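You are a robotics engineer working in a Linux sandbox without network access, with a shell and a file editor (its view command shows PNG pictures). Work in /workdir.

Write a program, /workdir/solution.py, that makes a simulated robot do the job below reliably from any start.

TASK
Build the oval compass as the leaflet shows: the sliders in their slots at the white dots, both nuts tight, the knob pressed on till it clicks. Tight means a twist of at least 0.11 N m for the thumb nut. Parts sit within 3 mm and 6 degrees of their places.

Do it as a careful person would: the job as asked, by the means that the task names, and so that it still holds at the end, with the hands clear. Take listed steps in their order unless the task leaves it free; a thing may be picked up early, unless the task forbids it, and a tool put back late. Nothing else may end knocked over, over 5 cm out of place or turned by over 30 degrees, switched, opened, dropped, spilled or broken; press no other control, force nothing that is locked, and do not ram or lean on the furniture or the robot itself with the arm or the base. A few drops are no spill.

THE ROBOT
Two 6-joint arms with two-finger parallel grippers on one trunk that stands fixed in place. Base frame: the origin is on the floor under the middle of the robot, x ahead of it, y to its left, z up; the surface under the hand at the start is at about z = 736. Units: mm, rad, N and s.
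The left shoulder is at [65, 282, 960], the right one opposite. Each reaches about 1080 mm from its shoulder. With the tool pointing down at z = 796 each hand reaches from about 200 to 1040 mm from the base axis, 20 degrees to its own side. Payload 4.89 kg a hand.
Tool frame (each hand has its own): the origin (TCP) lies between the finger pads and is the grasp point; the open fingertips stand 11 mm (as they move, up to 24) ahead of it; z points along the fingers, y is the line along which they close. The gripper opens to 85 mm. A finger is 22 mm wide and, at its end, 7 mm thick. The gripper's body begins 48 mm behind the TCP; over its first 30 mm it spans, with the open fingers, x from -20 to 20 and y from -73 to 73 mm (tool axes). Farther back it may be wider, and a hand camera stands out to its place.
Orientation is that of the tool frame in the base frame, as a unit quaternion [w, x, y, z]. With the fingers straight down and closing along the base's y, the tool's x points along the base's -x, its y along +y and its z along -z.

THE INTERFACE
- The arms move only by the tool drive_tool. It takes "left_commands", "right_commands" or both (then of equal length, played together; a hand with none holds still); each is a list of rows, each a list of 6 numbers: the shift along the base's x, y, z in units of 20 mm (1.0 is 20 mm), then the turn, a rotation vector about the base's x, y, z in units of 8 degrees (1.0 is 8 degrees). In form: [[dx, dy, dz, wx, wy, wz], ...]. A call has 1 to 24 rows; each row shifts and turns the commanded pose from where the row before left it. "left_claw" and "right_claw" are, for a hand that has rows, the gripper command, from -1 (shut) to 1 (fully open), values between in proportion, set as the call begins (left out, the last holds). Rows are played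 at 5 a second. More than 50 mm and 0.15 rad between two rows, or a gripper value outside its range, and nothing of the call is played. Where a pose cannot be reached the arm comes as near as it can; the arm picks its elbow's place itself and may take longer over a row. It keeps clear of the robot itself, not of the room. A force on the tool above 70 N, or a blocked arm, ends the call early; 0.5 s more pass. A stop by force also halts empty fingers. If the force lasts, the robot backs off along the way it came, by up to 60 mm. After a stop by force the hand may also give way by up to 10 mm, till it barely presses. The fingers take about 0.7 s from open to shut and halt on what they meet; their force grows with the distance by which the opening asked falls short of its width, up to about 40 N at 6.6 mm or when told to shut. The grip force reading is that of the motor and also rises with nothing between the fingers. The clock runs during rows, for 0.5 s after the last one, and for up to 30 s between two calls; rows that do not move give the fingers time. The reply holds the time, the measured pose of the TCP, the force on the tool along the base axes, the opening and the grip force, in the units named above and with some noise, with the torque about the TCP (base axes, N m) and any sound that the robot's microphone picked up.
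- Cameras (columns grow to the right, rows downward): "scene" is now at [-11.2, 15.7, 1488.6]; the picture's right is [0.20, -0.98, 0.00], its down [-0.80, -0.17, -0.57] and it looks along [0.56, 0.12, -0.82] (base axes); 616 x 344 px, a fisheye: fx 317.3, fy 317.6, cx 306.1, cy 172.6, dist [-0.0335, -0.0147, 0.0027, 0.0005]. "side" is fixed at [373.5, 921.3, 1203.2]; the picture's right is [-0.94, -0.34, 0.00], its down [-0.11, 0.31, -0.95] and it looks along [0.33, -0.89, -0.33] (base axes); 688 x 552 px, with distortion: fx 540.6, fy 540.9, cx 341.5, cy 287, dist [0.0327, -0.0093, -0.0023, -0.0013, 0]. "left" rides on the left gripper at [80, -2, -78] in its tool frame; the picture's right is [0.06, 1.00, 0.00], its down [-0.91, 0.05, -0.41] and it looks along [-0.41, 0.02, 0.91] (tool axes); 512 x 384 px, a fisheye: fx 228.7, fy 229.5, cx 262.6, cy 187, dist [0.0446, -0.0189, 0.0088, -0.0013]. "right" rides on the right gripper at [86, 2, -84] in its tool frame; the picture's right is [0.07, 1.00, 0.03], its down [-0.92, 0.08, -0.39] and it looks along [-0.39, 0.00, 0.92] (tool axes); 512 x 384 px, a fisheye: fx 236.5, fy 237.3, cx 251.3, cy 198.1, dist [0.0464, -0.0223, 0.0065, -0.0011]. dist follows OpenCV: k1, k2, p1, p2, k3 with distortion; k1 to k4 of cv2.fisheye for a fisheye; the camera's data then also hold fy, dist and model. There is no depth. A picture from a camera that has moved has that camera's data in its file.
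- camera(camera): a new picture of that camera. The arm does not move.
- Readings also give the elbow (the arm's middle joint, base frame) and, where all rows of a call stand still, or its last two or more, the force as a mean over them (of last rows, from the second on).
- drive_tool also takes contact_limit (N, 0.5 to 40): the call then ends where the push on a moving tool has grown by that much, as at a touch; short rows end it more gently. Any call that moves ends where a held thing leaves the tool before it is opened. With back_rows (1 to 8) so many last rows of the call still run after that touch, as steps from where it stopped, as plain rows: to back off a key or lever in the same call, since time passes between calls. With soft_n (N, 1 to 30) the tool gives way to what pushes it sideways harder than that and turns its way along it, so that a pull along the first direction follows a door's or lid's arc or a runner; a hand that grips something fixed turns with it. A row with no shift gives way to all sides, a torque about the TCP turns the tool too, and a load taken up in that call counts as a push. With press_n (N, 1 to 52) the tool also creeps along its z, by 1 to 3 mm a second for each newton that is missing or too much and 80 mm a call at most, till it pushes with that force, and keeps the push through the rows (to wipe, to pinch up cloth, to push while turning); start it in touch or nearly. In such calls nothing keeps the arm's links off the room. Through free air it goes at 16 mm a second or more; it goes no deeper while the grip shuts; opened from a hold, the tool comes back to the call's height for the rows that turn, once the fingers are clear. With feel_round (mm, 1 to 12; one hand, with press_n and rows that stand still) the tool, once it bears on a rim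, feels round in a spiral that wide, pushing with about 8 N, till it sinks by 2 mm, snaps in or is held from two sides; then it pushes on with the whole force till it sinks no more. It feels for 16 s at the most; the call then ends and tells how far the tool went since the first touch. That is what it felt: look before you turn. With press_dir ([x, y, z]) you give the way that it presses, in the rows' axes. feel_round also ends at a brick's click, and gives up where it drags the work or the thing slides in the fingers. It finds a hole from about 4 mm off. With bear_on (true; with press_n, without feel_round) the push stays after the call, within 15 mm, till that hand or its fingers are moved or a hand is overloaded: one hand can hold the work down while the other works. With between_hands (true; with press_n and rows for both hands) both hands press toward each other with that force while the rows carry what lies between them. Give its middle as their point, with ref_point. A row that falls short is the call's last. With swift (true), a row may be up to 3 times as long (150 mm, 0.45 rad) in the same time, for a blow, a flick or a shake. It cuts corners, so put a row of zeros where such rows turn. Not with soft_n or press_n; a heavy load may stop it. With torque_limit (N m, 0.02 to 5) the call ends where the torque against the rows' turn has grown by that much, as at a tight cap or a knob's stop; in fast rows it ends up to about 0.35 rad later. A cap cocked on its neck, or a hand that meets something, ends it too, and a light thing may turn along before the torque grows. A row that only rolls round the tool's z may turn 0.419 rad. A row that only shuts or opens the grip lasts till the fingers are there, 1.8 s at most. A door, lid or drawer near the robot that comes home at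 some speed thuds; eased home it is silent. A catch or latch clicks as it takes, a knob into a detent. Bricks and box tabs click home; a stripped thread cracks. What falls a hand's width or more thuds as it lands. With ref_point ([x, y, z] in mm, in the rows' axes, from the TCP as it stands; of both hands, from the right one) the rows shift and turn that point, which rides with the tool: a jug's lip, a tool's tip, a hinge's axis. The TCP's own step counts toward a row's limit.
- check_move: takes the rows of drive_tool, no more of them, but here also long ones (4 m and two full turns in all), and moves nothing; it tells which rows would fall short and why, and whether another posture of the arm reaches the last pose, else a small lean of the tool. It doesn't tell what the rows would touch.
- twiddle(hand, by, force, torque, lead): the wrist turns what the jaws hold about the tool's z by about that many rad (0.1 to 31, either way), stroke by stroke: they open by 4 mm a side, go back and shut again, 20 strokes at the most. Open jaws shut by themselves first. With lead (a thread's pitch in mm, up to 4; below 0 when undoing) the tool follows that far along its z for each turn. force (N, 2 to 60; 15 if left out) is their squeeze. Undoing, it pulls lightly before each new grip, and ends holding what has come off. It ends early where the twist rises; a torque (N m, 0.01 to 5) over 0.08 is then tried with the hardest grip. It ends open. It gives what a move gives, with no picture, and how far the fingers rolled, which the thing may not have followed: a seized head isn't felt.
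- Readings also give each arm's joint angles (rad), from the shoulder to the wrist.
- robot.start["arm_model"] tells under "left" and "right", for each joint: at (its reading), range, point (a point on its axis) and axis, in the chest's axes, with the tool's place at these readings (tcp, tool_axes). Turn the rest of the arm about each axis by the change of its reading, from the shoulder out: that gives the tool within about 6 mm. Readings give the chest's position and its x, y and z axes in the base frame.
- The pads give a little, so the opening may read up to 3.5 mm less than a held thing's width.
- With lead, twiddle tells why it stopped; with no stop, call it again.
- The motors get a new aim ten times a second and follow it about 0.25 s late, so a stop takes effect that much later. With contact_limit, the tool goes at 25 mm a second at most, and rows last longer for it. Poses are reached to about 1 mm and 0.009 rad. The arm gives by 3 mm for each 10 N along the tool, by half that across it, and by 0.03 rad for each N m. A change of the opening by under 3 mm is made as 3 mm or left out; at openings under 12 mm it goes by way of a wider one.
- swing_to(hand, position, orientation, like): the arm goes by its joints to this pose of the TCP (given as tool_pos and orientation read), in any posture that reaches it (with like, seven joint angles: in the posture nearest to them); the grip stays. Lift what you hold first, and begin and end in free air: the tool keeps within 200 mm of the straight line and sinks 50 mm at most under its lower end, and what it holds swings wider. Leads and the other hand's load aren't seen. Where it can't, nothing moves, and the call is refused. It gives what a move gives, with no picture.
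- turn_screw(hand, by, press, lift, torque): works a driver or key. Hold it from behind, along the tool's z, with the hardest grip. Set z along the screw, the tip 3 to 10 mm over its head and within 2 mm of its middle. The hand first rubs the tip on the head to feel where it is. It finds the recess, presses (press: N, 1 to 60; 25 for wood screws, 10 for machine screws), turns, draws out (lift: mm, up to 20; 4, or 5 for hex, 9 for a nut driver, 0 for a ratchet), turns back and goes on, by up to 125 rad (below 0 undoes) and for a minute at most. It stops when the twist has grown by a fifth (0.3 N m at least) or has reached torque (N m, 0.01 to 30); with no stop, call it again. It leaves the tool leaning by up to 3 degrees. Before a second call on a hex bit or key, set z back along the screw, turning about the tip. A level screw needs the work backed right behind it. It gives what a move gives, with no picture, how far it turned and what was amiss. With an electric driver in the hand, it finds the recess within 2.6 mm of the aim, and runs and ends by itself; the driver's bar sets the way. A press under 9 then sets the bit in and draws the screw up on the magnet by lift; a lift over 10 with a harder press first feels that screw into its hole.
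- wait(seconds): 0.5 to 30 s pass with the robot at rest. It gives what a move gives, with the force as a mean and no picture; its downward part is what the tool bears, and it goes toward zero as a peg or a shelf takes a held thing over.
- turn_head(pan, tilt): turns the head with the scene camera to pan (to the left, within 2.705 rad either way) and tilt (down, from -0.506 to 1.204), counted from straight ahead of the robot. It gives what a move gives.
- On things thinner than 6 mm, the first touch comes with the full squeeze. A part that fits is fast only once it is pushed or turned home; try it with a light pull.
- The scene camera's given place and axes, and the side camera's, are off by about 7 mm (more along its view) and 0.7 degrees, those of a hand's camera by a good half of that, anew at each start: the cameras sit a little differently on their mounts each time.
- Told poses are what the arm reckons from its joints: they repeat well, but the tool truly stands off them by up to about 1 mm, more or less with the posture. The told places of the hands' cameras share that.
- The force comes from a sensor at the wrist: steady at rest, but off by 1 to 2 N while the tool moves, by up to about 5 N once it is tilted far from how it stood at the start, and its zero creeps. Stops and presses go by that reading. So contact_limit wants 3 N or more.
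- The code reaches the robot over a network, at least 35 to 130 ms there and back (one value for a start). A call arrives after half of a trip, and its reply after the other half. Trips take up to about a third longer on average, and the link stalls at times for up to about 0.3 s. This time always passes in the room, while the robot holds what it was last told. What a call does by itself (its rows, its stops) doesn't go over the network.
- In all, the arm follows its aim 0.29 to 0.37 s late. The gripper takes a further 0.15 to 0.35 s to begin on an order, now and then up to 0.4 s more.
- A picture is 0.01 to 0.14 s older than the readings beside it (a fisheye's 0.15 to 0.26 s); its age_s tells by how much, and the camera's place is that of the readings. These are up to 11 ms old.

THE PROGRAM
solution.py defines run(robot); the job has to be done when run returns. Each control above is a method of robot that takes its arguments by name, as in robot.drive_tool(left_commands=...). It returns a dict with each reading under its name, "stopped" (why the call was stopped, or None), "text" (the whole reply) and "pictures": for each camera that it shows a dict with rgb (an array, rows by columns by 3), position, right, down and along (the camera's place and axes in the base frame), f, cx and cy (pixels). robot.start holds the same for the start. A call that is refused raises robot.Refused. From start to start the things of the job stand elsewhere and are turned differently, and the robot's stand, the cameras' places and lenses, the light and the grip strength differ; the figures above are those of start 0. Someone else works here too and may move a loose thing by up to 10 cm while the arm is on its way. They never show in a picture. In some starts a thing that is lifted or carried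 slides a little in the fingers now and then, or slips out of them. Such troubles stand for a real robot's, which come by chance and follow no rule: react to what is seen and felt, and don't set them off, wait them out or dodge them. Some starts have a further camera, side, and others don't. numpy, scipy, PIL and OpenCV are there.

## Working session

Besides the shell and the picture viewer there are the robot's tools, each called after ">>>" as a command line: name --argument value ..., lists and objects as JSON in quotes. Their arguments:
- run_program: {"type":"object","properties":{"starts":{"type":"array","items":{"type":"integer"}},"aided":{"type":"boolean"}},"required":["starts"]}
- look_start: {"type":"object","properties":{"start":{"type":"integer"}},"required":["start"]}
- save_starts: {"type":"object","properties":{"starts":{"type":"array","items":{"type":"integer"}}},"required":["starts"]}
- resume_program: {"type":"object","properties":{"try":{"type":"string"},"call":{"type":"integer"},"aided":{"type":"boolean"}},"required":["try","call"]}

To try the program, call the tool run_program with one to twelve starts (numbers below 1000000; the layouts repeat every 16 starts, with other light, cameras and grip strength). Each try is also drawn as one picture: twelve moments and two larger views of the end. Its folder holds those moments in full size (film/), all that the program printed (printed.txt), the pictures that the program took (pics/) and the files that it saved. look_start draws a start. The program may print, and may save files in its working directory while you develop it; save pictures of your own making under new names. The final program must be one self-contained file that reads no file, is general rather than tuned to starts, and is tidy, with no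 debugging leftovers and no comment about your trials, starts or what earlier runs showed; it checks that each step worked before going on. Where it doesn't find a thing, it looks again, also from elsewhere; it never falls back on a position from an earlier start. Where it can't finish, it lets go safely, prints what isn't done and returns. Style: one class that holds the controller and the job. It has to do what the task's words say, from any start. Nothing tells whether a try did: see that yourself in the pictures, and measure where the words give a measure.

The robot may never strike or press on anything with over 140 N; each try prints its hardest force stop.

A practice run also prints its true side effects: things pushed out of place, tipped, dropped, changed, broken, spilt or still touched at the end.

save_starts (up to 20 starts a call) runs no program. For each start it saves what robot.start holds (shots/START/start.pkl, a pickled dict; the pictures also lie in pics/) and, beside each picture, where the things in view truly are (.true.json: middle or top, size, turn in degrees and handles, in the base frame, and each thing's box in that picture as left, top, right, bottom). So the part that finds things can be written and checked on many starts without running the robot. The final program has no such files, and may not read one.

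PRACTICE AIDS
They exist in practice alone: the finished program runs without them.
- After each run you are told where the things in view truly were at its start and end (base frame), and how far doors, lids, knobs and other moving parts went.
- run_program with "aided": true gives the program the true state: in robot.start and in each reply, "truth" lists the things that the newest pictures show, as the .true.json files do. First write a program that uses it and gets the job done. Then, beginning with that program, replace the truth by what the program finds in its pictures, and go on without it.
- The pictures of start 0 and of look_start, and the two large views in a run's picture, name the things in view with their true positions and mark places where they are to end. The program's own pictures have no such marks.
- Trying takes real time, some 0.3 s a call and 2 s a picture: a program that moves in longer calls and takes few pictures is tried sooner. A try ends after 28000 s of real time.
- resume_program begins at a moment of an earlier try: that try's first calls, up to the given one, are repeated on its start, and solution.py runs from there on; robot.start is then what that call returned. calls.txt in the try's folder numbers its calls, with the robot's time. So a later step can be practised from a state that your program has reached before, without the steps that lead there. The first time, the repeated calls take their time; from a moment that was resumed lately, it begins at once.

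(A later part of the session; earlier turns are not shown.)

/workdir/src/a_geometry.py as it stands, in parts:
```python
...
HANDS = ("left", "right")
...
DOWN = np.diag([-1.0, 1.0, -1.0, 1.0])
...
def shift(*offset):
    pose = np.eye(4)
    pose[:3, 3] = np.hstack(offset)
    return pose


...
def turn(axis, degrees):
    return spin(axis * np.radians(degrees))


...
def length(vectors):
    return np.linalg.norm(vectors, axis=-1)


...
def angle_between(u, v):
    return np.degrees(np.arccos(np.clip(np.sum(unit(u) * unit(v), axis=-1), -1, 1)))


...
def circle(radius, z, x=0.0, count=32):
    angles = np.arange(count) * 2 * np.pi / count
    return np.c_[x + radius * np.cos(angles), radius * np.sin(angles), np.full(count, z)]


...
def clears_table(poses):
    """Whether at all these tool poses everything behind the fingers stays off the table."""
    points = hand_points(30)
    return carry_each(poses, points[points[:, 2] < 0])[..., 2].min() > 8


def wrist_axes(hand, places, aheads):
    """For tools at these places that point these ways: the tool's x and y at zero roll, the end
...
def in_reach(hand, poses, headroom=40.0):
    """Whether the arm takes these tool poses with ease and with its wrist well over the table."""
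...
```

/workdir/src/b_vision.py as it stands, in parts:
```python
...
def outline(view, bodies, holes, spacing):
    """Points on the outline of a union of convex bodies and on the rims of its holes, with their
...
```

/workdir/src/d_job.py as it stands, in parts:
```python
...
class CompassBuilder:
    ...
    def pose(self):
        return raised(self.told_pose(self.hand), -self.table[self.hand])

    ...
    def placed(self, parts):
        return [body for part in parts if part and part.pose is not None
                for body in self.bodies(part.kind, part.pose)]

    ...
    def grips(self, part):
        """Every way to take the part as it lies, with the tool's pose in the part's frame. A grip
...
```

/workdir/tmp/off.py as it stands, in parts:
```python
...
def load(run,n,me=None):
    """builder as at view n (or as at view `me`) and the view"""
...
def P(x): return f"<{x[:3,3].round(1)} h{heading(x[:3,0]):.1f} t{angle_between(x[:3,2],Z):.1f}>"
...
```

```bash
cd /workdir; cat src/c_search.py; ls runs | tail -20
```

```text
# ---------------------------------------------------------------- finding things

def overlap(view, bodies, patch):
    """How well the bodies' outline covers a patch of pixels once their middles coincide (from 0
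    to 1), and by how many pixels it has to shift for that."""
    corners = [project(view, body) for body in bodies]
    origin = np.vstack(corners).min(0) - 2
    width, height = np.minimum(np.vstack(corners).max(0) - origin + 3, 600).astype(int)
    canvas = np.zeros((height, width), np.uint8)
    for points in corners:
        points = points - origin + 0.4 * unit(points.mean(0) - points)
        cv2.fillConvexPoly(canvas, cv2.convexHull(np.round(points * 8).astype(np.int32)), 1, shift=3)
    moments = cv2.moments(canvas)
    offset = patch.mean(0) - origin - np.array([moments["m10"], moments["m01"]]) / moments["m00"]
    cells = np.clip(np.round(patch - origin - offset).astype(int), 0, (width - 1, height - 1))
    shared = canvas[cells[:, 1], cells[:, 0]].sum(dtype=float)
    return shared / (moments["m00"] + len(patch) - shared), offset


def guess_poses(view, patch, kind, scale):
    """For each way in which a part of this kind can rest: how well it explains the patch, and in
    what pose. The best comes first."""
    bodies, middle = coloured(kind, scale), middle_of(kind) * scale
    bearing = heading(np.linalg.eigh(np.cov(at_height(view, patch, 8)[:, :2].T))[1][:, 1])
    shine = np.median(view.shine[patch[:, 1], patch[:, 0]])
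    doubt = 0.4 * abs(shine - np.clip(shine, *SHINE.get(kind, (-9, 9))))
    guesses = []
    for rest in (resized(rest, scale) for rest in RESTS[kind]):
        height = carry(rest, middle)[2]
        spot = at_height(view, patch.mean(0), height)
        is_round = SYMMETRY[kind] < 90 and abs(rest[2, 2]) > 0.9
        poses = [shift(spot) @ turn(Z, bearing + angle) @ shift(-carry(rest, middle)) @ rest
                 for angle in range(0, 1 if is_round else 360, 15)]
        score, offset, pose = max(((*overlap(view, [carry(pose, body) for body in bodies], patch), pose)
                                   for pose in poses), key=first)
        guesses.append((score - doubt, shift(at_height(view, patch.mean(0) + offset, height) - spot) @ pose))
    return sorted(guesses, key=first, reverse=True)


def sightings(view, kind, scale, hidden=()):
    """The ways in which patches of the view may be a part of this kind. Each has a score, a pose,
    the place of the part's middle in that pose, and all poses that are likely for its patch."""
    collar = view.masks["nut"][0] & (kind == "pencil")
    ground = np.maximum(view.table | view.teal | collar, 0.5 * view.masks["arm"][0])
    shown = view.clear & ~grow(draw(view, hidden), 1)
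    found = []
    for mask in view.masks[kind]:
        solid = grow(grow(grow(mask & shown, 1), -2), 1)
        for patch in patches(ndimage.binary_fill_holes(solid), 25):
            distance = length(at_height(view, patch.mean(0), 8) - view.pose[:3, 3])
            if (not AREA[kind][0] < len(patch) * (distance / view.focal[0]) ** 2 < AREA[kind][1]
                    or sample(mask, patch).mean() < 0.6):
                continue
            guesses = guess_poses(view, patch, kind, scale)
            guesses = [guess for guess in guesses if in_zone(guess[1][:3, 3])]
            if not guesses or kind in RIVAL and (
                    guess_poses(view, patch, RIVAL[kind], scale)[0][0] > guesses[0][0] + 0.03):
                continue
            around = patch + 5 * unit(patch - patch.mean(0))
            around = around[cKDTree(patch).query(around)[0] > 2]
            apart = min(1.0, 0.4 + sample(ground, around).mean())
            guesses = [guess for guess in guesses if guess[0] > guesses[0][0] - 0.2]
            found += [SimpleNamespace(score=apart * score + 0.04 * (pose[2, 2] > 0.9), pose=pose,
                                      place=carry(pose, middle_of(kind) * scale),
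                                      guesses=[other for _, other in guesses]) for score, pose in guesses]
    return found


def bore_evidence(view, pose, scale):
    """Above zero where a knob in this pose shows a dark bore in its foot, below where in its top."""
    facing = unit(view.pose[:3, 3] - pose[:3, 3]) @ pose[:3, 2]
    rings = [carry(pose, circle(radius, KNOB_TOP * (facing > 0)) * scale) for radius in (1.2, 5)]
    middle, around = sample(view.tint[..., 2], project(view, np.array(rings))).mean(1)
    return -facing * max(around - middle, 0)


def in_zone(places):
    """Whether these places lie on the part of the table that is the kit's."""
    return np.all((places[..., :2] > (330, -480)) & (places[..., :2] < (1170, 480)), axis=-1)


def meeting_point(eyes, places):
    """The point nearest to the lines of sight from these eyes through these places."""
    across = [np.eye(3) - np.outer(ray, ray) for ray in unit(np.subtract(places, eyes))]
    pull = 1e-4 * np.eye(3)
    return np.linalg.solve(sum(across) + pull, sum(a @ e for a, e in zip(across, eyes)) + pull @ places[-1])


def sight_disc(view):
    """The likeliest teal circle of the disc's size: its middle, its scale and how much of it shows."""
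    pixels = project(view, CELLS + SLOT_FLOOR * Z)
    teal, table = sample(view.teal, pixels), sample(view.table, pixels)
    spread = CELL * np.hypot(*np.mgrid[-22:23, -22:23])
    inner, ring = (np.float32(zone / zone.sum()) for zone in (spread < 74, np.abs(spread - 98) < 10))
    votes = cv2.filter2D(teal - 2 * table, -1, inner) + cv2.filter2D(0.3 * table - teal, -1, ring)
    centre = CELLS[np.unravel_index(votes.argmax(), votes.shape)]
    radii, spokes = np.arange(50, 105, 0.5), circle(1, 0, count=120)
    lines = project(view, centre + SLOT_FLOOR * Z + spokes[:, None] * radii[:, None])
    ends = (sample(view.teal, lines)[:, :-10] > 0.5) & (sample(view.table, lines)[:, 10:] > 0.5)
    edge = (centre + spokes * (ends * radii[:-10]).max(1)[:, None])[ends.any(1), :2]
    if len(edge) < 25:
        return SimpleNamespace(score=0.0)
    fit = least_squares(lambda c: length(edge - c[:2]) - c[2], np.r_[centre[:2], DISC_RADIUS],
                        loss="cauchy")
    scale = fit.x[2] / DISC_RADIUS
    return SimpleNamespace(score=votes.max() * np.mean(np.abs(fit.fun) < 3) * (abs(scale - 1) < 0.18),
                           place=np.r_[fit.x[:2], 0], scale=scale)


def sight_dots(view, centre):
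    """The pixels at the middles of the white dots that show whole on a disc at this place."""
    grey = view.rgb @ np.float32([0.3, 0.59, 0.11])
    dots = []
    for patch in patches(~view.teal, 8):
        if len(patch) > 400:
            continue
        flat = at_height(view, patch, DISC_TOP)[:, :2]
        radii = 2 * np.sqrt(np.abs(np.linalg.eigvalsh(np.cov(flat.T))))
        if radii[0] < 2 or radii[1] > 5.8 or not 22 < length(flat.mean(0) - centre[:2]) < 54:
            continue
        spot = np.zeros_like(view.teal)
        spot[patch[:, 1], patch[:, 0]] = True
        near, ring = grow(spot, 1), grow(spot, 3) & ~grow(spot, 1)
        low, high = np.median(grey[ring]), np.percentile(grey[spot], 80)
        if high > 1.1 * low and view.teal[ring].mean() > 0.9:
            weights = np.clip(((grey[near] - low) / (high - low) - 0.2) / 0.6, 0, 1)
            dots.append(weights @ np.argwhere(near)[:, ::-1] / weights.sum())
    return np.reshape(dots, (-1, 2))


def fit_dots(pose, dots, scale):
    """The disc's pose, near this one, at which its dots lie at these places. It stays as it is
    where fewer than two of them fit."""
    places = np.r_[(dots - pose[:3, 3])[:, :2] @ (1, 1j), 0]
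    pattern = np.r_[DOTS[:, :2] @ (scale, 1j * scale), 0]
    misses = np.abs(np.exp(1j * np.radians(np.arange(360)))[:, None, None] * pattern - places[:, None])
    best = misses[np.minimum(misses.min(2), 5).sum(1).argmin()]
    fits = best.min(1) < 2
    if fits.sum() < 3:
        return pose
    places, pattern = places[fits], pattern[best.argmin(1)][fits]
    angle = np.angle(np.sum((places - places.mean()) * (pattern - pattern.mean()).conj()))
    centre = places.mean() - np.exp(1j * angle) * pattern.mean()
    return shift(pose[:3, 3] + (centre.real, centre.imag, 0)) @ spin(angle * Z)


def fit_mount(views):
    """From views of the disc: how the camera truly sits against its told pose, where the dots are
    (in the frame of the told poses) and how many sightings of them agree with that."""
    marks, seen = [], []
    for view in views:
        disc = sight_disc(view)
        for pixel in sight_dots(view, disc.place) if disc.score > 0.3 else ():
            place = at_height(view, pixel, DISC_TOP)
            same = [i for i, mark in enumerate(marks) if length(place - disc.place - mark[0]) < 10]
            if not same:
                marks.append((place - disc.place, carry(view.told @ inv(view.pose), place)))
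            seen.append((inv(view.told), (same + [len(marks) - 1])[0], pixel))
    if len(seen) < 6:
        return np.eye(4), np.zeros((0, 3)), 0.0
    into_camera, which, pixels = (np.array(column) for column in zip(*seen))
    lens = SimpleNamespace(**vars(views[0]))
    guess = np.r_[np.zeros(6), np.ravel([mark[1] for mark in marks])]
    slack = np.r_[[5] * 3, [0.008] * 3, [50] * 3 * len(marks)]

    def misses(values):
        lens.pose = shift(values[:3]) @ spin(values[3:6])
        dots = np.c_[values[6:].reshape(-1, 3), np.ones(len(marks))][which]
        local = np.einsum("nij,nj->ni", into_camera, dots)[:, :3]
        return np.r_[(project(lens, local) - pixels).ravel(), 0.15 * (values - guess) / slack]

    fit = least_squares(misses, guess, x_scale=slack, loss="soft_l1", f_scale=0.5)
    fit = least_squares(misses, fit.x, x_scale=slack, loss="cauchy", f_scale=0.3)
    good = length(misses(fit.x)[:pixels.size].reshape(-1, 2)) < 0.7
    sure = np.bincount(which[good], minlength=len(marks)) >= 4
    return lens.pose, fit.x[6:].reshape(-1, 3)[sure], good.mean()


# ---------------------------------------------------------------- room to move

CELL, MAP_CORNER = 5.0, np.array([250.0, -600.0])
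CELLS = np.dstack([*(np.mgrid[:200, :240] * CELL + MAP_CORNER[:, None, None]), np.zeros((200, 240))])
LEVELS = np.float32([0, 6, 12, 18, 25, 33, 42, 52, 65, 80, 100, 125, 160, 200, 320])
LOOSE_HEIGHT = LEVELS[6]  # of a thing that has come to lie where the table was bare


def heights_seen(views, known):
    """How high things other than the `known` bodies can at most stand on each cell of the table:
    where a line of sight ends on the bare table, there is nothing on it."""
    places = CELLS + LEVELS[:, None, None, None] * Z
    free = places[..., 2] == LEVELS[-1]
    for view in views:
        bare = grow(grow(view.table | grow(draw(view, known), 4) & view.clear, 1), -3)
        free |= sample(bare, project(view, places)) > 0.5
    return LEVELS[free.argmax(0)]


def with_bodies(heights, bodies):
    heights = heights.copy()
    for body in bodies:
        corners = np.round((body[:, :2] - MAP_CORNER)[:, ::-1] / CELL * 8).astype(np.int32)
        covered = cv2.fillConvexPoly(np.zeros_like(heights), cv2.convexHull(corners), 1, shift=3)
        heights = np.maximum(heights, covered * np.float32(body[:, 2].max()))
    return heights


def tops(heights, margin, places):
    """The height of what stands within the margin of each of these places."""
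    kernel = cv2.getStructuringElement(cv2.MORPH_ELLIPSE, (2 * int(margin / CELL) + 1,) * 2)
    cells = np.clip(np.round((places[..., :2] - MAP_CORNER) / CELL).astype(int), 0,
                    np.subtract(heights.shape, 1))
    return cv2.dilate(heights, kernel)[cells[..., 0], cells[..., 1]]


def depths_in(heights, margin, poses, points):
    """How deep each point, at each pose, lies under the top of what stands within the margin."""
    places = carry_each(poses, points)
    return tops(heights, margin, places) - places[..., 2]


def detour(hand, heights, margin, poses):
    """A straight way, bent so that it passes over less of what stands on the table."""
    shares = np.linspace(0, 1, len(poses))
    aside = unit(np.cross(Z, (poses[-1] - poses[0])[:3, 3]))
    bends = np.array([np.interp(shares, (0, peak, 1), (0, size, 0))[:, None] * aside
                      for peak in (0.2, 0.5, 0.8) for size in range(-150, 151, 15)])
    ways = np.tile(poses, (len(bends), 1, 1, 1))
    ways[..., :3, 3] += bends
    toil = 8 + tops(heights, margin, ways[..., :3, 3]) + 500 * ~in_reach(hand, ways)
    return ways[np.argmin(toil.mean(1) * length(np.diff(ways[..., :3, 3], axis=1)).sum(1))]


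def crowding(heights, poses, points, margins=(0, 10, 20)):
    """A cost for each pose that grows the nearer its points come to what stands on the table."""
    return sum(weight * length(np.clip(depths_in(heights, margin, poses, points), 0, 15))
               for margin, weight in zip(margins, (1.0, 0.25, 0.08)))


def effort(hand, heights, poses, gap):
    """What speaks against each of these tool poses; infinite where it is out of reach."""
    costs = crowding(heights, poses, hand_points(gap)) + 1.5 * roll_of(hand, poses) ** 2
    return np.where(in_reach(hand, poses), costs, np.inf)


023_start0
023_start1
023_start10
023_start11
023_start12
023_start13
023_start2
023_start4
023_start6
023_start7
023_start8
023_start9
024_start0
024_start1
024_start12
024_start13
024_start2
024_start4
024_start7
024_start8
```

```bash
cd /workdir; cat src/b_vision.py; grep -n "pencil" runs/024_start2/log.txt | grep -v " fit \|sight_part" | cut -c1-220 | tail -30
```

```text
# ---------------------------------------------------------------- pictures

def read_picture(picture):
    """A view: the picture's colours, its lens and the camera's pose as it is told."""
    u, _, vt = np.linalg.svd(np.array([picture[k] for k in ("right", "down", "along")], float).T)
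    told = shift(picture["position"])
    told[:3, :3] = u @ vt
    rgb = np.asarray(picture["rgb"], np.float32)
    logs = np.log(cv2.GaussianBlur(rgb, (0, 0), 0.7) + 10)
    tint = np.dstack([logs[..., 0] - logs[..., 1], logs[..., 2] - logs[..., 1], logs.mean(2)])
    return SimpleNamespace(
        rgb=rgb, tint=tint, told=told, pose=told, dist=np.asarray(picture["dist"], float)[:4],
        focal=np.array([picture["f"], picture.get("fy", picture["f"])]),
        centre=np.array([picture["cx"], picture["cy"]]))


def lens_stretch(view, angle):
    return np.polyval(np.r_[view.dist[::-1], 1], angle ** 2)


def project(view, points):
    local = (np.asarray(points, float) - view.pose[:3, 3]) @ view.pose[:3, :3]
    radius = length(local[..., :2]) + 1e-9
    angle = np.arctan2(radius, local[..., 2])
    spread = angle * lens_stretch(view, np.minimum(angle, 1.5)) / radius
    return view.centre + view.focal * local[..., :2] * spread[..., None]


def sight(view, pixels):
    """The directions, in the base frame, in which these pixels look."""
    flat = (np.asarray(pixels, float) - view.centre) / view.focal
    angle = bent = length(flat)
    for _ in range(5):
        angle = bent / lens_stretch(view, angle)
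    local = np.concatenate([unit(flat) * np.sin(angle)[..., None], np.cos(angle)[..., None]], -1)
    return local @ view.pose[:3, :3].T


def at_height(view, pixels, z):
    rays, eye = sight(view, pixels), view.pose[:3, 3]
    return eye + rays * ((z - eye[2]) / np.minimum(rays[..., 2], -0.05))[..., None]


def sample(image, pixels):
    """The image's values at these pixels; zero outside it."""
    pixels = np.asarray(pixels, np.float32)
    count = pixels.size // 2
    rows = np.resize(pixels, (count // 512 + 1, 512, 2))
    values = cv2.remap(np.asarray(image, np.float32), rows, None, cv2.INTER_LINEAR)
    return values.reshape((-1,) + image.shape[2:])[:count].reshape(pixels.shape[:-1] + image.shape[2:])


def grow(mask, pixels):
    """The mask widened by so many pixels, or narrowed where the number is negative."""
    kernel = cv2.getStructuringElement(cv2.MORPH_ELLIPSE, (2 * abs(pixels) + 1,) * 2)
    return (cv2.dilate if pixels > 0 else cv2.erode)(mask.astype(np.uint8), kernel) > 0


def patches(mask, least):
    """The pixels (column, row) of each connected patch of at least this size."""
    count, labels, stats, _ = cv2.connectedComponentsWithStats(mask.astype(np.uint8))
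    return [np.argwhere(labels[y:y + h, x:x + w] == i)[:, ::-1] + (x, y)
            for i, (x, y, w, h, area) in enumerate(stats) if i > 0 and area >= least]


def flatten(view, points, towards):
    """A projection about the line of sight to `towards` in which straight lines stay straight."""
    ahead = unit(towards - view.pose[:3, 3])
    across = unit(np.cross(view.pose[:3, 1], ahead))
    local = (points - view.pose[:3, 3]) @ np.array([across, np.cross(ahead, across), ahead]).T
    return local[:, :2] / np.maximum(local[:, 2:], 1.0)


def rim(view, body):
    """The corners of a convex body that lie on its outline, in order."""
    flat = flatten(view, body, body.mean(0)).astype(np.float32)
    return body[cv2.convexHull(flat * 1000, returnPoints=False)[:, 0]]


def along_loop(corners, spacing):
    """Evenly spaced points of a closed polygon, and its direction at each."""
    closed = np.vstack([corners, corners[:1]])
    steps = np.diff(closed, axis=0)
    way = np.r_[0, np.cumsum(length(steps))]
    marks = np.linspace(0, way[-1], max(int(way[-1] / spacing), 8), endpoint=False) + 1e-3
    side = np.searchsorted(way, marks) - 1
    return closed[side] + unit(steps[side]) * (marks - way[side])[:, None], unit(steps[side])


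def draw(view, bodies):
    """The mask of the pixels that these convex bodies cover."""
    mask = np.zeros(view.rgb.shape[:2], np.uint8)
    for body in bodies:
        loop = project(view, along_loop(rim(view, body), 1.5)[0])
        loop += 0.4 * unit(loop.mean(0) - loop)
        cv2.fillPoly(mask, [np.round(loop * 8).astype(np.int32)], 1, shift=3)
    return mask > 0


def sort_colours(view, table_tint):
    """Sorts the view's pixels by how their colour differs from the table's. A kind of part gets
    several masks, since sheen and shade change its look."""
    red, blue = (view.tint[..., i] - table_tint[i] for i in (0, 1))
    calm_red, calm_blue = (cv2.GaussianBlur(c, (0, 0), 0.9) for c in (red, blue))
    like_table = (np.abs(calm_red + 0.03) < 0.13) & (np.abs(calm_blue) < 0.12) & view.clear
    light = view.tint[..., 2]
    usual = np.median(light[like_table]) if like_table.any() else table_tint[2]
    weight, total = (cv2.blur(cv2.blur(like_table * c, (41, 41)), (41, 41))
                     for c in (np.ones_like(light), light))
    shine = light - (total + 0.02 * usual) / (weight + 0.02)
    grey = (red > -0.1) & (red < 0.45) & (blue > -0.08) & (blue < 0.4) & (red - blue < 0.33)
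    green = (red < -0.12) & (blue < 0.45 * red) & (red + blue < -0.35)
    neutral = grey & ((shine < -0.6) | (shine > 0.28) | (calm_red + calm_blue > 0.15))
    warmth = np.where(grey, 0, red - np.minimum(blue, 0) * 0.3)
    view.shine = shine
    view.table = like_table & (shine < 0.28) & (shine > -0.6)
    view.teal = (red < -0.25) & ~green & view.clear
    view.masks = {"slider": [neutral & (shine > least) for least in (0.08, -0.3)],
                  "nut": [neutral & (shine < most) for most in (0.5, 0.08)],
                  "pencil": [green],
                  "arm": [warmth > least for least in (0.3, 0.6, 0.9)],
                  "knob": [(red > least) & (blue > -0.3 * red) for least in (0.65, 0.9)]}


def outline(view, bodies, holes, spacing):
    """Points on the outline of a union of convex bodies and on the rims of its holes, with their
    pixels, the outward normals in the picture and which of them belong to a hole."""
    middle = np.vstack(bodies).mean(0)
    rims = [rim(view, body) for body in bodies]
    found = []
    for i, corners in enumerate(rims + holes):
        is_hole = i >= len(rims)
        points, ways = along_loop(corners, 0.8 if is_hole else spacing)
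        pixels = project(view, points)
        normals = unit(project(view, points + 0.1 * ways) - pixels)[:, ::-1] * (1, -1)
        normals *= np.sign(np.sum(normals * (pixels - pixels.mean(0)))) * (-1 if is_hole else 1)
        shows = np.ones(len(points), bool)
        flat = flatten(view, points, middle)
        for other in ([] if is_hole else rims[:i] + rims[i + 1:]):
            fence = flatten(view, other, middle)
            out = unit(np.roll(fence, -1, 0) - fence)[:, ::-1] * (1, -1)
            out *= np.sign(np.sum(out * (fence - fence.mean(0))))
            shows &= (flat @ out.T - np.sum(fence * out, 1)).max(1) > 0.001
        found.append([a[shows] for a in (points, pixels, normals, np.full(len(points), is_hole))])
    return [np.concatenate(column) for column in zip(*found)]


def find_edges(view, pixels, normals, is_hole, inside, clear, reach):
    """How far along each normal the part's true edge lies, and whether one was found there.
    The part's colours are learnt from the pixels `inside`, the background's from around them."""
    weights = np.array([1.0, 1.0, 0.45], np.float32)
    steps = np.arange(-reach - 2.5, reach + 2.75, 0.5)
    lines = pixels[:, None] + normals[:, None] * steps[:, None]
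    tints = sample(view.tint, lines)
    distances = []
    for region in (grow(inside, -1), grow(inside, reach + 7) & ~grow(inside, 2)):
        colours = view.tint[region & clear] * weights
        if len(colours) < 12:
            return np.zeros(len(pixels)), np.zeros(len(pixels), bool)
        colours = colours[np.linspace(0, len(colours) - 1, 300).astype(int)]
        distances.append(cKDTree(colours).query(tints * weights, [10])[0][..., 0] ** 3 + 1e-9)
    likeness = distances[1] / (distances[0] + distances[1])
    likeness[is_hole] = 1.5 * tints[is_hole, :, 2]
    sums = np.cumsum(likeness, 1)
    fall = (sums[:, 4:-6] - sums[:, :-10] - sums[:, 9:-1] + sums[:, 5:-5]) / 4
    best = np.argmax(fall - 0.15 * np.abs(steps[5:-5]) / reach, 1)
    offsets = steps[5:-5][best]
    found = fall[np.arange(len(best)), best] > 0.35
    fine = np.linspace(-2, 2, 9)
    for _ in range(2):
        lines = pixels[:, None] + normals[:, None] * (offsets[:, None] + fine)[..., None]
        colours = sample(view.rgb, lines)
        colours = colours + 2 * (colours @ (0.3, 0.59, 0.11))[..., None]
        change = colours[:, 0] - colours[:, -1]
        share = np.einsum("nkc,nc->nk", colours - colours[:, -1:], change)
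        share /= np.sum(change ** 2, 1)[:, None] + 1
        offsets = offsets + np.clip(0.5 * (share.sum(1) - 0.5) - 2, -0.8, 0.8)
    return offsets, found & (sample(clear, lines).min(1) > 0.9)


def fit_pose(views, bodies, pose, slack, holes=(), hidden=(), reaches=(7, 4, 2, 2), pivot=None):
    """Moves a pose till the bodies' outline lies on the edges in the views.

    `slack` tells how far it may plausibly be off, along (mm) and about (degrees) the axes of
    `pivot`. What the `hidden` bodies cover is left out. Returns the pose and the share of the
    visible outline that has an edge on it."""
    pivot = shift(carry(pose, np.vstack(bodies).mean(0))) if pivot is None else pivot
    slack = np.r_[slack[:3], np.radians(slack[3:])] + 1e-6
    spacing = max(0.8, np.ptp(np.vstack(bodies), axis=0).max() / 70)
    clear = [view.clear & ~grow(draw(view, hidden), 3) for view in views]
    moved, match = np.zeros(6), 0.0
    for reach in reaches:
        placed, rims = [carry(pose, b) for b in bodies], [carry(pose, h) for h in holes]
        slopes, errors, visible = [], [], 0
        for view, open_pixels in zip(views, clear):
            facing = unit(view.pose[:3, 3] - pose[:3, 3]) @ pose[:3, 2] > 0.4 and reach <= 4
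            points, pixels, normals, is_hole = outline(view, placed, rims if facing else [], spacing)
            offsets, found = find_edges(view, pixels, normals, is_hole, draw(view, placed),
                                        open_pixels, reach)
            visible += np.sum(found | (sample(grow(open_pixels, -3), pixels) > 0.5))
            axes = pivot[:3, :3].T
            motions = [a + 0 * points for a in axes] + [np.cross(a, points - pivot[:3, 3]) for a in axes]
            slope = np.sum((project(view, points + 1e-4 * np.array(motions)) - pixels) * normals, 2)
            slopes.append(slope.T[found] / 1e-4)
            errors.append(offsets[found])
        slopes, errors = np.vstack(slopes), np.concatenate(errors)
        if len(errors) < 12:
            return pose, 0.0
        step = np.zeros(6)
        for width in np.geomspace(reach, 0.25 * reach, 6):
            weight = 0.5 / (1 + ((errors - slopes @ step) / width) ** 2) ** 2
            step = np.linalg.solve(slopes.T @ (slopes * weight[:, None]) + np.diag(slack ** -2),
                                   slopes.T @ (errors * weight) - moved / slack ** 2)
        moved += step
        pose = pivot @ shift(step[:3]) @ spin(step[3:]) @ inv(pivot) @ pose
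        match = np.sum(np.abs(errors - slopes @ step) < 1.0) / visible
    return pose, match


29:      pencil <[1048.9 -106.3   15.3] h155.5 t0.0> ERR [ 0.9 -1.3 -0.1] true yaw -90.0 tilt 0
377:397   839   measure (pencil, (v67, v68), (sight(0.85 [1048. -104.   73.]), sight(0.88 [1048. -103.   73.]))) -> True pencil <[1047.5 -103.3   15.3] h-161.8 t0.0> ERR [-0.5  1.7  0.5] true yaw -90.0 tilt 0
378:397   839   choose_grip (pencil, <[730.6 -19.2   0.5] h-39.6 t0.0>) RAISED no hand can take the pencil as it lies
379:397   839  fit_pencil () RAISED no hand can take the pencil as it lies
397:      pencil <[1048.2 -102.7   15.3] h-160.7 t0.0> ERR [ 0.2  2.3 -0.1] true yaw -90.0 tilt 0
403:422   892   measure (pencil, (v77, v78), (sight(0.85 [1048. -104.   73.]), sight(0.87 [1047. -103.   73.]))) -> True pencil <[1047.6 -103.3   15.3] h-161.7 t0.0> ERR [-0.4  1.7  0.5] true yaw -90.0 tilt 0
404:422   892   choose_grip (pencil, <[730.6 -19.2   0.5] h-39.6 t0.0>) RAISED no hand can take the pencil as it lies
405:422   892  fit_pencil () RAISED no hand can take the pencil as it lies
423:      pencil <[1049.2 -102.5   15.3] h-166.2 t0.0> ERR [ 1.2  2.5 -0.1] true yaw -90.0 tilt 0
429:447   947   measure (pencil, (v87, v88), (sight(0.85 [1047. -104.   73.]), sight(0.89 [1047. -103.   73.]))) -> True pencil <[1047.6 -103.4   15.3] h-160.7 t0.0> ERR [-0.4  1.6  0.5] true yaw -90.0 tilt 0
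430:447   947   choose_grip (pencil, <[731.2 -18.9   0.5] h-39.6 t0.0>) RAISED no hand can take the pencil as it lies
431:447   947  fit_pencil () RAISED no hand can take the pencil as it lies
449:      pencil <[1046.6 -104.4   15.3] h150.7 t0.0> ERR [-1.4  0.6 -0.1] true yaw -90.0 tilt 0
455:472  1000   measure (pencil, (v97, v98), (sight(0.84 [1048. -104.   73.]), sight(0.88 [1047. -104.   73.]))) -> True pencil <[1047.6 -103.5   15.3] h-162.2 t0.0> ERR [-0.4  1.5  0.5] true yaw -90.0 tilt 0
456:472  1000   choose_grip (pencil, <[731.4 -18.7   0.5] h-39.6 t0.0>) RAISED no hand can take the pencil as it lies
457:472  1000  fit_pencil () RAISED no hand can take the pencil as it lies
475:      pencil <[1046.7 -103.6   15.3] h171.7 t0.0> ERR [-1.3  1.4 -0.1] true yaw -90.0 tilt 0
481:497  1054   measure (pencil, (v107, v108), (sight(0.83 [1048. -104.   73.]), sight(0.88 [1047. -103.   73.]))) -> True pencil <[1047.2 -103.4   15.3] h-160.0 t0.0> ERR [-0.8  1.6  0.5] true yaw -90.0 tilt 0
482:497  1054   choose_grip (pencil, <[731.4 -18.7   0.5] h-39.6 t0.0>) RAISED no hand can take the pencil as it lies
483:497  1054  fit_pencil () RAISED no hand can take the pencil as it lies
501:      pencil <[1047.7 -102.8   15.3] h-159.3 t0.0> ERR [-0.3  2.2 -0.1] true yaw -90.0 tilt 0
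507:522  1107   measure (pencil, (v117, v118), (sight(0.85 [1048. -104.   73.]), sight(0.90 [1048. -103.   73.]))) -> True pencil <[1047.7 -103.5   15.3] h-163.8 t0.0> ERR [-0.3  1.5  0.5] true yaw -90.0 tilt 0
508:522  1107   choose_grip (pencil, <[731.6 -19.1   0.5] h-39.6 t0.0>) RAISED no hand can take the pencil as it lies
509:522  1107  fit_pencil () RAISED no hand can take the pencil as it lies
527:      pencil <[1047.  -103.3   15.3] h-163.2 t0.0> ERR [-1.   1.7 -0.1] true yaw -90.0 tilt 0
533:547  1161   measure (pencil, (v127, v128), (sight(0.85 [1048. -104.   73.]), sight(0.88 [1048. -103.   73.]))) -> True pencil <[1047.3 -103.2   15.3] h-166.9 t0.0> ERR [-0.7  1.8  0.5] true yaw -90.0 tilt 0
534:547  1161   choose_grip (pencil, <[731.6 -18.9   0.5] h-39.6 t0.0>) RAISED no hand can take the pencil as it lies
535:547  1161  fit_pencil () RAISED no hand can take the pencil as it lies
```

```bash
cd /workdir; cat > tmp/t8.py <<'E'
exec(open('/workdir/tmp/off.py').read())
b,v=load('024_start2',68,69)
print(P(b.pencil.pose))
for lean in (22,30,38,45,52,60,68):
  for hand in HANDS:
    ps=np.array([b.pencil.pose@shift(0,0,45*b.scale)@turn(Z,a)@turn(Y,lean)@DOWN@shift(0,0,-16) for a in range(0,360,15)])
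    _,_,fa,n=wrist_axes(hand,ps[:,:3,3],ps[:,:3,2])
    ps2=np.array([b.pencil.pose@shift(0,0,45*b.scale)@turn(Z,a)@turn(Y,-lean)@DOWN@shift(0,0,-16) for a in range(0,360,15)])
    print(lean,hand,in_reach(hand,ps).sum(),in_reach(hand,ps2).sum(),length(fa+40*Z).min().round(), clears_table(ps),clears_table(ps2))
print(sorted({round(180-angle_between(g.tool[:3,2],Z)) for g in b.grips(b.pencil)}))
E
python tmp/t8.py
```

```text
Traceback (most recent call last):
  File "/workdir/tmp/t8.py", line 3, in <module>
    print(P(b.pencil.pose))
          ~^^^^^^^^^^^^^^^
  File "<string>", line 17, in P
TypeError: 'NoneType' object is not subscriptable
```

```bash
cd /workdir; sed -i 's/68,69/68/' tmp/t8.py; python tmp/t8.py
```

```text
<[1047.8 -103.7   15.3] h160.4 t0.0>
22 left 0 0 924.0 True True
22 right 0 0 843.0 True True
30 left 0 0 895.0 True True
30 right 0 0 814.0 True True
38 left 0 0 871.0 True True
38 right 0 2 790.0 True True
45 left 0 0 855.0 True True
45 right 1 4 774.0 True True
52 left 0 0 844.0 True True
52 right 2 5 763.0 True True
60 left 0 0 838.0 True True
60 right 0 0 757.0 True True
68 left 0 0 840.0 True False
68 right 0 0 759.0 True False
[0, 12, 22, 30, 60, 68]
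```

```bash
cd /workdir; sed -i 's/^LEANS = .*/LEANS = (0, 180, *np.ravel(np.outer((12, 22, 30, 38, 46, 60, 68, 90, 115, 150), (1, -1))))/' src/d_job.py; for s in 0 1 2 4 7 8 12 13; do echo "== $s"; grep -n "RAISED\|left the tool" runs/024_start$s/log.txt | grep -v "pencil as it" | sed -E 's/ +/ /g' | cut -c1-200; done
```

```text
== 0
== 1
148:143 299 grasp (slider, grip(lean 0 cost 0.0 direct True at [ 0. 0. 12.5])) RAISED the jaws did not close on the slider
149:143 299 fit_slider (1) RAISED the jaws did not close on the slider
== 2
== 4
357:363 786 grasp (knob, grip(lean 60 cost 34.4 direct False at [ 3.8 0. 15.2])) RAISED the jaws did not close on the knob
358:363 786 fit_knob () RAISED the jaws did not close on the knob
== 7
178:170 354 see_held (v50) RAISED the arm does not sit in the fingers as it was taken
179:170 354 fit_arm () RAISED the arm does not sit in the fingers as it was taken
== 8
174:161 331 drive 25 None {} <[595.3 133.9 61.7] h-166.4 t179.7> F [-0.1, 0.4, 0.4] M 0.0 gap 0.0 stopped in row 7 (right hand): the held thing left the tool; the comma 
175:161 331 fit_arm () RAISED the arm left the fingers
== 12
205:194 405 drive 22 None {} <[621.7 44.2 72.8] h-115.1 t179.6> F [0.1, -0.6, 0.6] M -0.01 gap 0.0 stopped in row 11 (right hand): the held thing left the tool; the comm 
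206:194 405 fit_arm () RAISED the arm left the fingers
== 13
163:151 327 drive 25 None {} <[639. 222.3 47. ] h-165.9 t179.8> F [-0.3, 0.7, -0.4] M 0.01 gap 0.0 stopped in row 8 (right hand): the held thing left the tool; the comma 
164:151 327 fit_arm () RAISED the arm left the fingers
365:356 794 grasp (knob, grip(lean 60 cost 34.0 direct False at [ 3. 0. 16.2])) RAISED the jaws did not close on the knob
366:356 794 fit_knob () RAISED the jaws did not close on the knob
```

```bash
cd /workdir; tmp/lg 024_start8 150 190; echo; tmp/lg 024_start7 160 200 "snap|sight_part|align"
```

```text
152 311 see_disc (v47) -> True disc <[705.3 49.8 -0.] h-136.8 t0.0> ERR [0.3 0.8 0.6] true yaw -137.0 tilt 0
152 311 see_slider (v47, slider, <[30. 0. 8.] h0.0 t0.0>) -> True slider <[682.7 28.5 8.3] h-136.5 t0.0> ERR [-0.3 0.5 0.4] true yaw 44.0 tilt 0(0.54, 0.24)
152 311 fit_slider (1) -> None 
156 318 measure (arm, (v48, v49), (sight(0.92 [606. 171. 9.]), sight(0.91 [607. 171. 9.]))) -> True arm <[606.1 173. 0.] h29.9 t0.0> ERR [0.1 1. 0.1] true yaw 30.0 tilt 0
156 318 choose_grip (arm, <[685.5 5.4 17.2] h-83.0 t0.0>) -> (right, grip(lean 0 cost 0.0 direct True at [-10.4 0. 1.3])) 
158 326 drive 11 c4 <[596.4 168.2 25.7] h-150.5 t179.9> F [0.4, 0.2, 0.7] M 0.02 gap 34.6 
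158 326 probe (<[597.1 167.9 25.4] h-150.1 t180.0>, 3.00) -> 0.81 
159 328 drive 2 0 {} <[596.4 168.2 25.7] h-150.5 t179.9> F [0.0, 0.4, 0.8] M 0.02 gap 22.8 
159 328 grasp (arm, grip(lean 0 cost 0.0 direct True at [-10.8 0. 1.6])) -> None 
161 331 drive 25 None {} <[595.3 133.9 61.7] h-166.4 t179.7> F [-0.1, 0.4, 0.4] M 0.0 gap 0.0 the held thing left the tool; the comma 
161 331 fit_arm () RAISED the arm left the fingers
163 334 recover () -> None 
167 341 measure (arm, (v50, v51), (sight(0.93 [607. 153. 9.]), sight(0.91 [607. 153. 9.]))) -> True arm <[606.1 155.2 0.] h20.9 t0.0> ERR [0.1 0.2 0.1] true yaw 21.0 tilt
167 341 choose_grip (arm, None) -> (right, grip(lean 0 cost 0.0 direct False at [-10.4 0. 1.3])) 
167 341 set_aside (arm) -> None 
169 346 see_disc (v52) -> True disc <[705.4 49.6 -0.] h-136.7 t0.0> ERR [0.4 0.6 0.6] true yaw -137.0 tilt 0
169 346 see_slider (v52, slider, <[0. -40. 8.] h-90.0 t0.0>) -> True slider <[676.5 80.1 8.3] h133.4 t0.0> ERR [0.5 0.1 0.4] true yaw -46.0 tilt 0(0.41, 0.24)
169 346 fit_slider (0) -> None 
171 348 see_disc (v53) -> True disc <[705.6 49.6 -0.] h-136.8 t0.0> ERR [0.6 0.6 0.6] true yaw -137.0 tilt 0
171 348 see_slider (v53, slider, <[30. 0. 8.] h0.0 t0.0>) -> True slider <[683.1 28.4 8.3] h-136.6 t0.0> ERR [0.1 0.4 0.4] true yaw 44.0 tilt 0(0.41, 0.36)
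171 348 fit_slider (1) -> None 
175 355 measure (arm, (v54, v55), (sight(0.91 [606. 153. 9.]), sight(0.91 [607. 153. 9.]))) -> True arm <[606.2 155.1 0.] h20.9 t0.0> ERR [0.2 0.1 0.1] true yaw 21.0 tilt
175 355 choose_grip (arm, <[686. 5.1 17.2] h-82.9 t0.0>) -> (right, grip(lean 0 cost 0.0 direct True at [-10.4 0. 1.3])) 
177 363 drive 11 c4 <[596.8 152.4 26.] h-158.7 t179.6> F [0.3, 0.0, 0.8] M 0.02 gap 34.6 
177 363 probe (<[596.4 151.4 25.4] h-159.1 t180.0>, 3.00) -> 1.21 
178 365 drive 2 0 {} <[596.8 152.3 26.] h-158.7 t179.6> F [0.2, 0.0, 0.6] M 0.02 gap 22.8 
178 365 grasp (arm, grip(lean 0 cost 0.0 direct True at [-9.8 0. 1.9])) -> None 
181 371 see_disc (v56) -> True disc <[705.8 49.6 -0.] h-136.8 t0.0> ERR [0.8 0.6 0.6] true yaw -137.0 tilt 0
181 371 see_held (v56) -> None arm <[692.3 -23.6 51.3] h-83.2 t0.2> ERR [0.2 0.4 0.4] true yaw -83.0 tilt 0
185 381 drive 22 c4 <[685.7 15.1 43.1] h97.4 t179.9> F [0.2, 0.8, 1.2] M 0.02 gap 22.8 TOUCH
185 381 probe (<[684.6 14.4 37.7] h97.4 t179.8>, 1.50) -> 5.52 
185 381 insert (<[684.6 14.4 43.7] h97.4 t179.8>, 20.82) -> True 
189 389 see_disc (v57) -> True disc <[705.6 49. -0.] h-136.8 t0.0> ERR [0.6 -0. 0.6] true yaw -137.0 tilt 0
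189 389 see_arm (v57) -> True arm <[686.6 5.6 17.] h-82.9 t0.5> ERR [0.6 0.5 0.1] true yaw -83.0 tilt 1(0.77, 1.56)

160 330 fit ((v47), disc, <[730.1 -25.9 0.] h151.4 t0.0>, (5, 5, 0, 0, 0, 0)) -> (<[729.8 -25.9 -0.] h151.4 t0.0>, 1.00) 
160 330 see_disc (v47) -> True disc <[729.7 -25.9 -0.] h151.7 t0.0> ERR [-0.3 0.1 -0.9] true yaw 152.0 tilt 0
160 330 see_slider (v47, slider, <[30. 0. 8.] h0.0 t0.0>) -> True slider <[702.3 -11.1 8.2] h151.7 t0.0> ERR [0.3 -0.1 -1.2] true yaw 152.0 tilt 0(0.10, 0.30)
160 330 fit_slider (1) -> None 
164 339 fit ((v48, v49), arm, <[656.3 97.5 0.] h-149.7 t0.0>, (6, 6, 0.10, 0, 0, 12)) -> (<[656. 100. 0.] h-149.6 t0.0>, 0.98) 
164 339 fit ((v48, v49), arm, <[656.3 97.5 0.] h30.3 t0.0>, (6, 6, 0.10, 0, 0, 12)) -> (<[656.2 100.1 0.] h30.4 t0.0>, 0.84) 
164 339 measure (arm, (v48, v49), (sight(0.92 [658. 99. 9.]), sight(0.90 [656. 97. 9.]))) -> True arm <[656. 100. 0.] h-149.6 t0.0> ERR [-0. -0. -1.4] true yaw -150.0 til
164 339 choose_grip (arm, <[681.3 -20.7 17.] h-155.4 t0.0>) -> (right, grip(lean 0 cost 0.0 direct True at [-10.3 0. 1.3])) 
166 347 drive 11 c4 <[665.3 105. 24.9] h-149.7 t179.5> F [-1.1, 0.7, 0.0] M -0.01 gap 34.8 
166 347 probe (<[664.9 105.2 25.3] h-149.6 t180.0>, 3.00) -> 0.61 
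167 348 drive 2 0 {} <[665.3 105. 25.] h-149.6 t179.5> F [-1.0, 0.5, 0.5] M -0.02 gap 22.9 
167 348 grasp (arm, grip(lean 0 cost 0.0 direct True at [-10.6 0. 1.])) -> None 
170 354 fit ((v50), disc, <[730.4 -25.8 0.] h151.7 t0.0>, (5, 5, 0, 0, 0, 0)) -> (<[729.9 -25.9 -0.] h151.7 t0.0>, 1.00) 
170 354 see_disc (v50) -> True disc <[729.9 -25.9 -0.] h151.7 t0.0> ERR [-0.1 0.1 -0.9] true yaw 152.0 tilt 0
170 354 fit ((v50), arm, <[779.7 19.4 51.9] h-155.3 t0.3>, (1, 1, 8, 0, 6, 0.50)) -> (<[780.1 20. 56.7] h-155.4 t3.7>, 0.58) 
170 354 see_held (v50) RAISED the arm does not sit in the fingers as it was taken
170 354 fit_arm () RAISED the arm does not sit in the fingers as it was taken
170 354 free_spot () -> <[655. 100. 0.] h-150.0 t0.0> 
172 361 drive 11 c4 <[664.6 105.5 25.] h-150.1 t179.9> F [-0.6, -0.3, 0.9] M -0.01 gap 22.3 TOUCH
172 361 probe (<[664.1 105.3 19.] h-150.0 t180.0>) -> 6.03 
174 364 put_down () -> None 
174 364 recover () -> None 
178 372 fit ((v51, v52), arm, <[655.7 97.6 0.] h-149.8 t0.0>, (6, 6, 0.10, 0, 0, 12)) -> (<[655.6 100.2 0.] h-149.8 t0.0>, 0.98) 
178 372 fit ((v51, v52), arm, <[655.7 97.6 0.] h30.2 t0.0>, (6, 6, 0.10, 0, 0, 12)) -> (<[655.8 100.3 0.] h30.2 t0.0>, 0.83) 
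178 372 measure (arm, (v51, v52), (sight(0.91 [657. 100. 9.]), sight(0.91 [656. 98. 9.]))) -> True arm <[655.6 100.2 0.] h-149.8 t0.0> ERR [-0.4 0.2 -1.4] true yaw -150.0
178 372 choose_grip (arm, None) -> (right, grip(lean 0 cost 0.0 direct False at [-10.3 0. 1.3])) 
178 372 set_aside (arm) -> None 
180 377 fit ((v53), disc, <[730. -25.7 -0.] h151.7 t0.0>, (5, 5, 0, 0, 0, 0)) -> (<[729.6 -25.9 0.] h151.7 t0.0>, 1.00) 
180 377 see_disc (v53) -> True disc <[729.7 -25.9 0.] h151.7 t0.0> ERR [-0.3 0.1 -0.9] true yaw 152.0 tilt 0
180 377 see_slider (v53, slider, <[0. -40. 8.] h-90.0 t0.0>) -> True slider <[749.1 10.7 8.2] h61.6 t0.0> ERR [0.1 -0.3 -1.2] true yaw 62.0 tilt 0(0.31, 0.30)
180 377 fit_slider (0) -> None 
182 380 fit ((v54), disc, <[730.3 -26. 0.] h151.7 t0.0>, (5, 5, 0, 0, 0, 0)) -> (<[729.9 -26. -0.] h151.7 t0.0>, 1.00) 
182 380 see_disc (v54) -> True disc <[729.8 -26. -0.] h151.7 t0.0> ERR [-0.2 -0. -0.9] true yaw 152.0 tilt 0
182 380 see_slider (v54, slider, <[30. 0. 8.] h0.0 t0.0>) -> True slider <[702.4 -11.1 8.2] h151.8 t0.0> ERR [0.4 -0.1 -1.2] true yaw 152.0 tilt 0(0.31, 0.34)
182 380 fit_slider (1) -> None 
186 389 fit ((v55, v56), arm, <[656.3 97.9 0.] h-149.8 t0.0>, (6, 6, 0.10, 0, 0, 12)) -> (<[655.7 100.3 0.] h-149.8 t0.0>, 0.98) 
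186 389 fit ((v55, v56), arm, <[656.3 97.9 0.] h30.2 t0.0>, (6, 6, 0.10, 0, 0, 12)) -> (<[655.8 100.3 0.] h30.2 t0.0>, 0.84) 
186 389 measure (arm, (v55, v56), (sight(0.91 [658. 100. 9.]), sight(0.91 [656. 98. 9.]))) -> True arm <[655.7 100.3 0.] h-149.8 t0.0> ERR [-0.3 0.3 -1.4] true yaw -150.0
186 389 choose_grip (arm, <[681.4 -20.8 17.] h-155.2 t0.0>) -> (right, grip(lean 0 cost 0.0 direct True at [-10.3 0. 1.3])) 
188 396 drive 10 c4 <[665.2 105.8 25.3] h-149.6 t179.9> F [-0.2, -0.1, 0.4] M -0.01 gap 34.8 
188 396 probe (<[664.6 105.5 25.3] h-149.8 t180.0>, 3.00) -> 0.67 
189 398 drive 2 0 {} <[665.2 105.8 25.4] h-150.1 t179.9> F [-0.8, 0.1, 0.8] M -0.02 gap 22.9 
189 398 grasp (arm, grip(lean 0 cost 0.0 direct True at [-11. 0. 1.4])) -> None 
192 404 fit ((v57), disc, <[730.3 -25.8 0.] h151.7 t0.0>, (5, 5, 0, 0, 0, 0)) -> (<[729.7 -25.8 -0.] h151.7 t0.0>, 1.00) 
192 404 see_disc (v57) -> True disc <[729.7 -25.8 -0.] h151.7 t0.0> ERR [-0.3 0.2 -0.9] true yaw 152.0 tilt 0
192 404 fit ((v57), arm, <[778.3 19.3 51.9] h-154.8 t0.1>, (1, 1, 8, 0, 6, 0.50)) -> (<[778.5 19.8 53.2] h-154.6 t0.5>, 0.50) 
192 404 see_held (v57) -> None arm <[778.3 19.3 51.9] h-154.8 t0.1> ERR [0.3 -0.7 -1.5] true yaw -155.0 tilt 0
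197 417 drive 22 c4 <[690.6 -15.9 43.8] h-154.9 t179.9> F [-0.6, 0.1, 0.4] M 0.0 gap 22.3 TOUCH
197 417 probe (<[691.2 -16. 36.4] h-155.2 t180.0>, 1.50) -> 7.42 
197 417 insert (<[691.2 -16. 42.4] h-155.2 t180.0>, 20.61) -> True 
```

```bash
cd /workdir; cat tmp/dev.py | head -40; cat > tmp/t8.py <<'E'
exec(open('/workdir/tmp/off.py').read())
b,v=load('024_start7',57)
im=v.rgb.astype(np.uint8).copy()
im=cv2.resize(im,None,fx=2,fy=2,interpolation=cv2.INTER_CUBIC)
pts,pix,nor,ish=outline(v,b.placed([b.arm]),[],3)
for p in pix: cv2.circle(im,tuple(np.round(p*2+0.5).astype(int)),1,(255,0,255),-1)
im[~cv2.resize(v.clear.astype(np.uint8),None,fx=2,fy=2).astype(bool)]//=2
cv2.imwrite('tmp/o.png',im[...,::-1])
E
python tmp/t8.py
```

```text
import sys,glob,pickle,json,os
src=''.join(open(f).read() for f in sorted(glob.glob('/workdir/src/[a-y]_*.py')))
exec(compile(src,'sol','exec'))
def q2T(p,q):
    T=shift(p);T[:3,:3]=Rotation.from_quat([q[1],q[2],q[3],q[0]]).as_matrix();return T
def save(name,ims,cols=3):
    ims=list(ims)
    while len(ims)%cols: ims.append(np.zeros_like(ims[0]))
    cv2.imwrite(name,np.vstack([np.hstack(ims[i:i+cols]) for i in range(0,len(ims),cols)])[...,::-1].astype(np.uint8))
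PAL=dict(table=(40,70,40),light=(255,255,255),dark=(140,60,200),green=(0,255,0),teal=(0,200,220),warm=(255,130,0))
def classes(v):
    im=np.zeros(v.rgb.shape,np.uint8);im[v.clear]=110
    for k,c in PAL.items(): im[v.masks[k]]=c
    return im
def overlay(v,bodies,pose,holes=(),size=300,half=None):
    placed=[carry(pose,b) for b in bodies]
    _,px,_,_=outline(v,placed,[carry(pose,h) for h in holes],1.0)
    c=(px.min(0)+px.max(0))/2; half=half or np.ptp(px,axis=0).max()/2+10; s=size/2/half
    M=np.array([[s,0,size/2-s*c[0]],[0,s,size/2-s*c[1]]])
    im=v.rgb.copy(); im[grow(v.clear,1)&~v.clear]=(0,0,255)
    im=cv2.warpAffine(im,M,(size,size),flags=cv2.INTER_CUBIC).clip(0,255).astype(np.uint8)
    for p in px*s+M[:,2]: cv2.circle(im,tuple(np.round(p).astype(int)),1,(255,0,255),-1)
    return im[::-1,::-1].copy()
```

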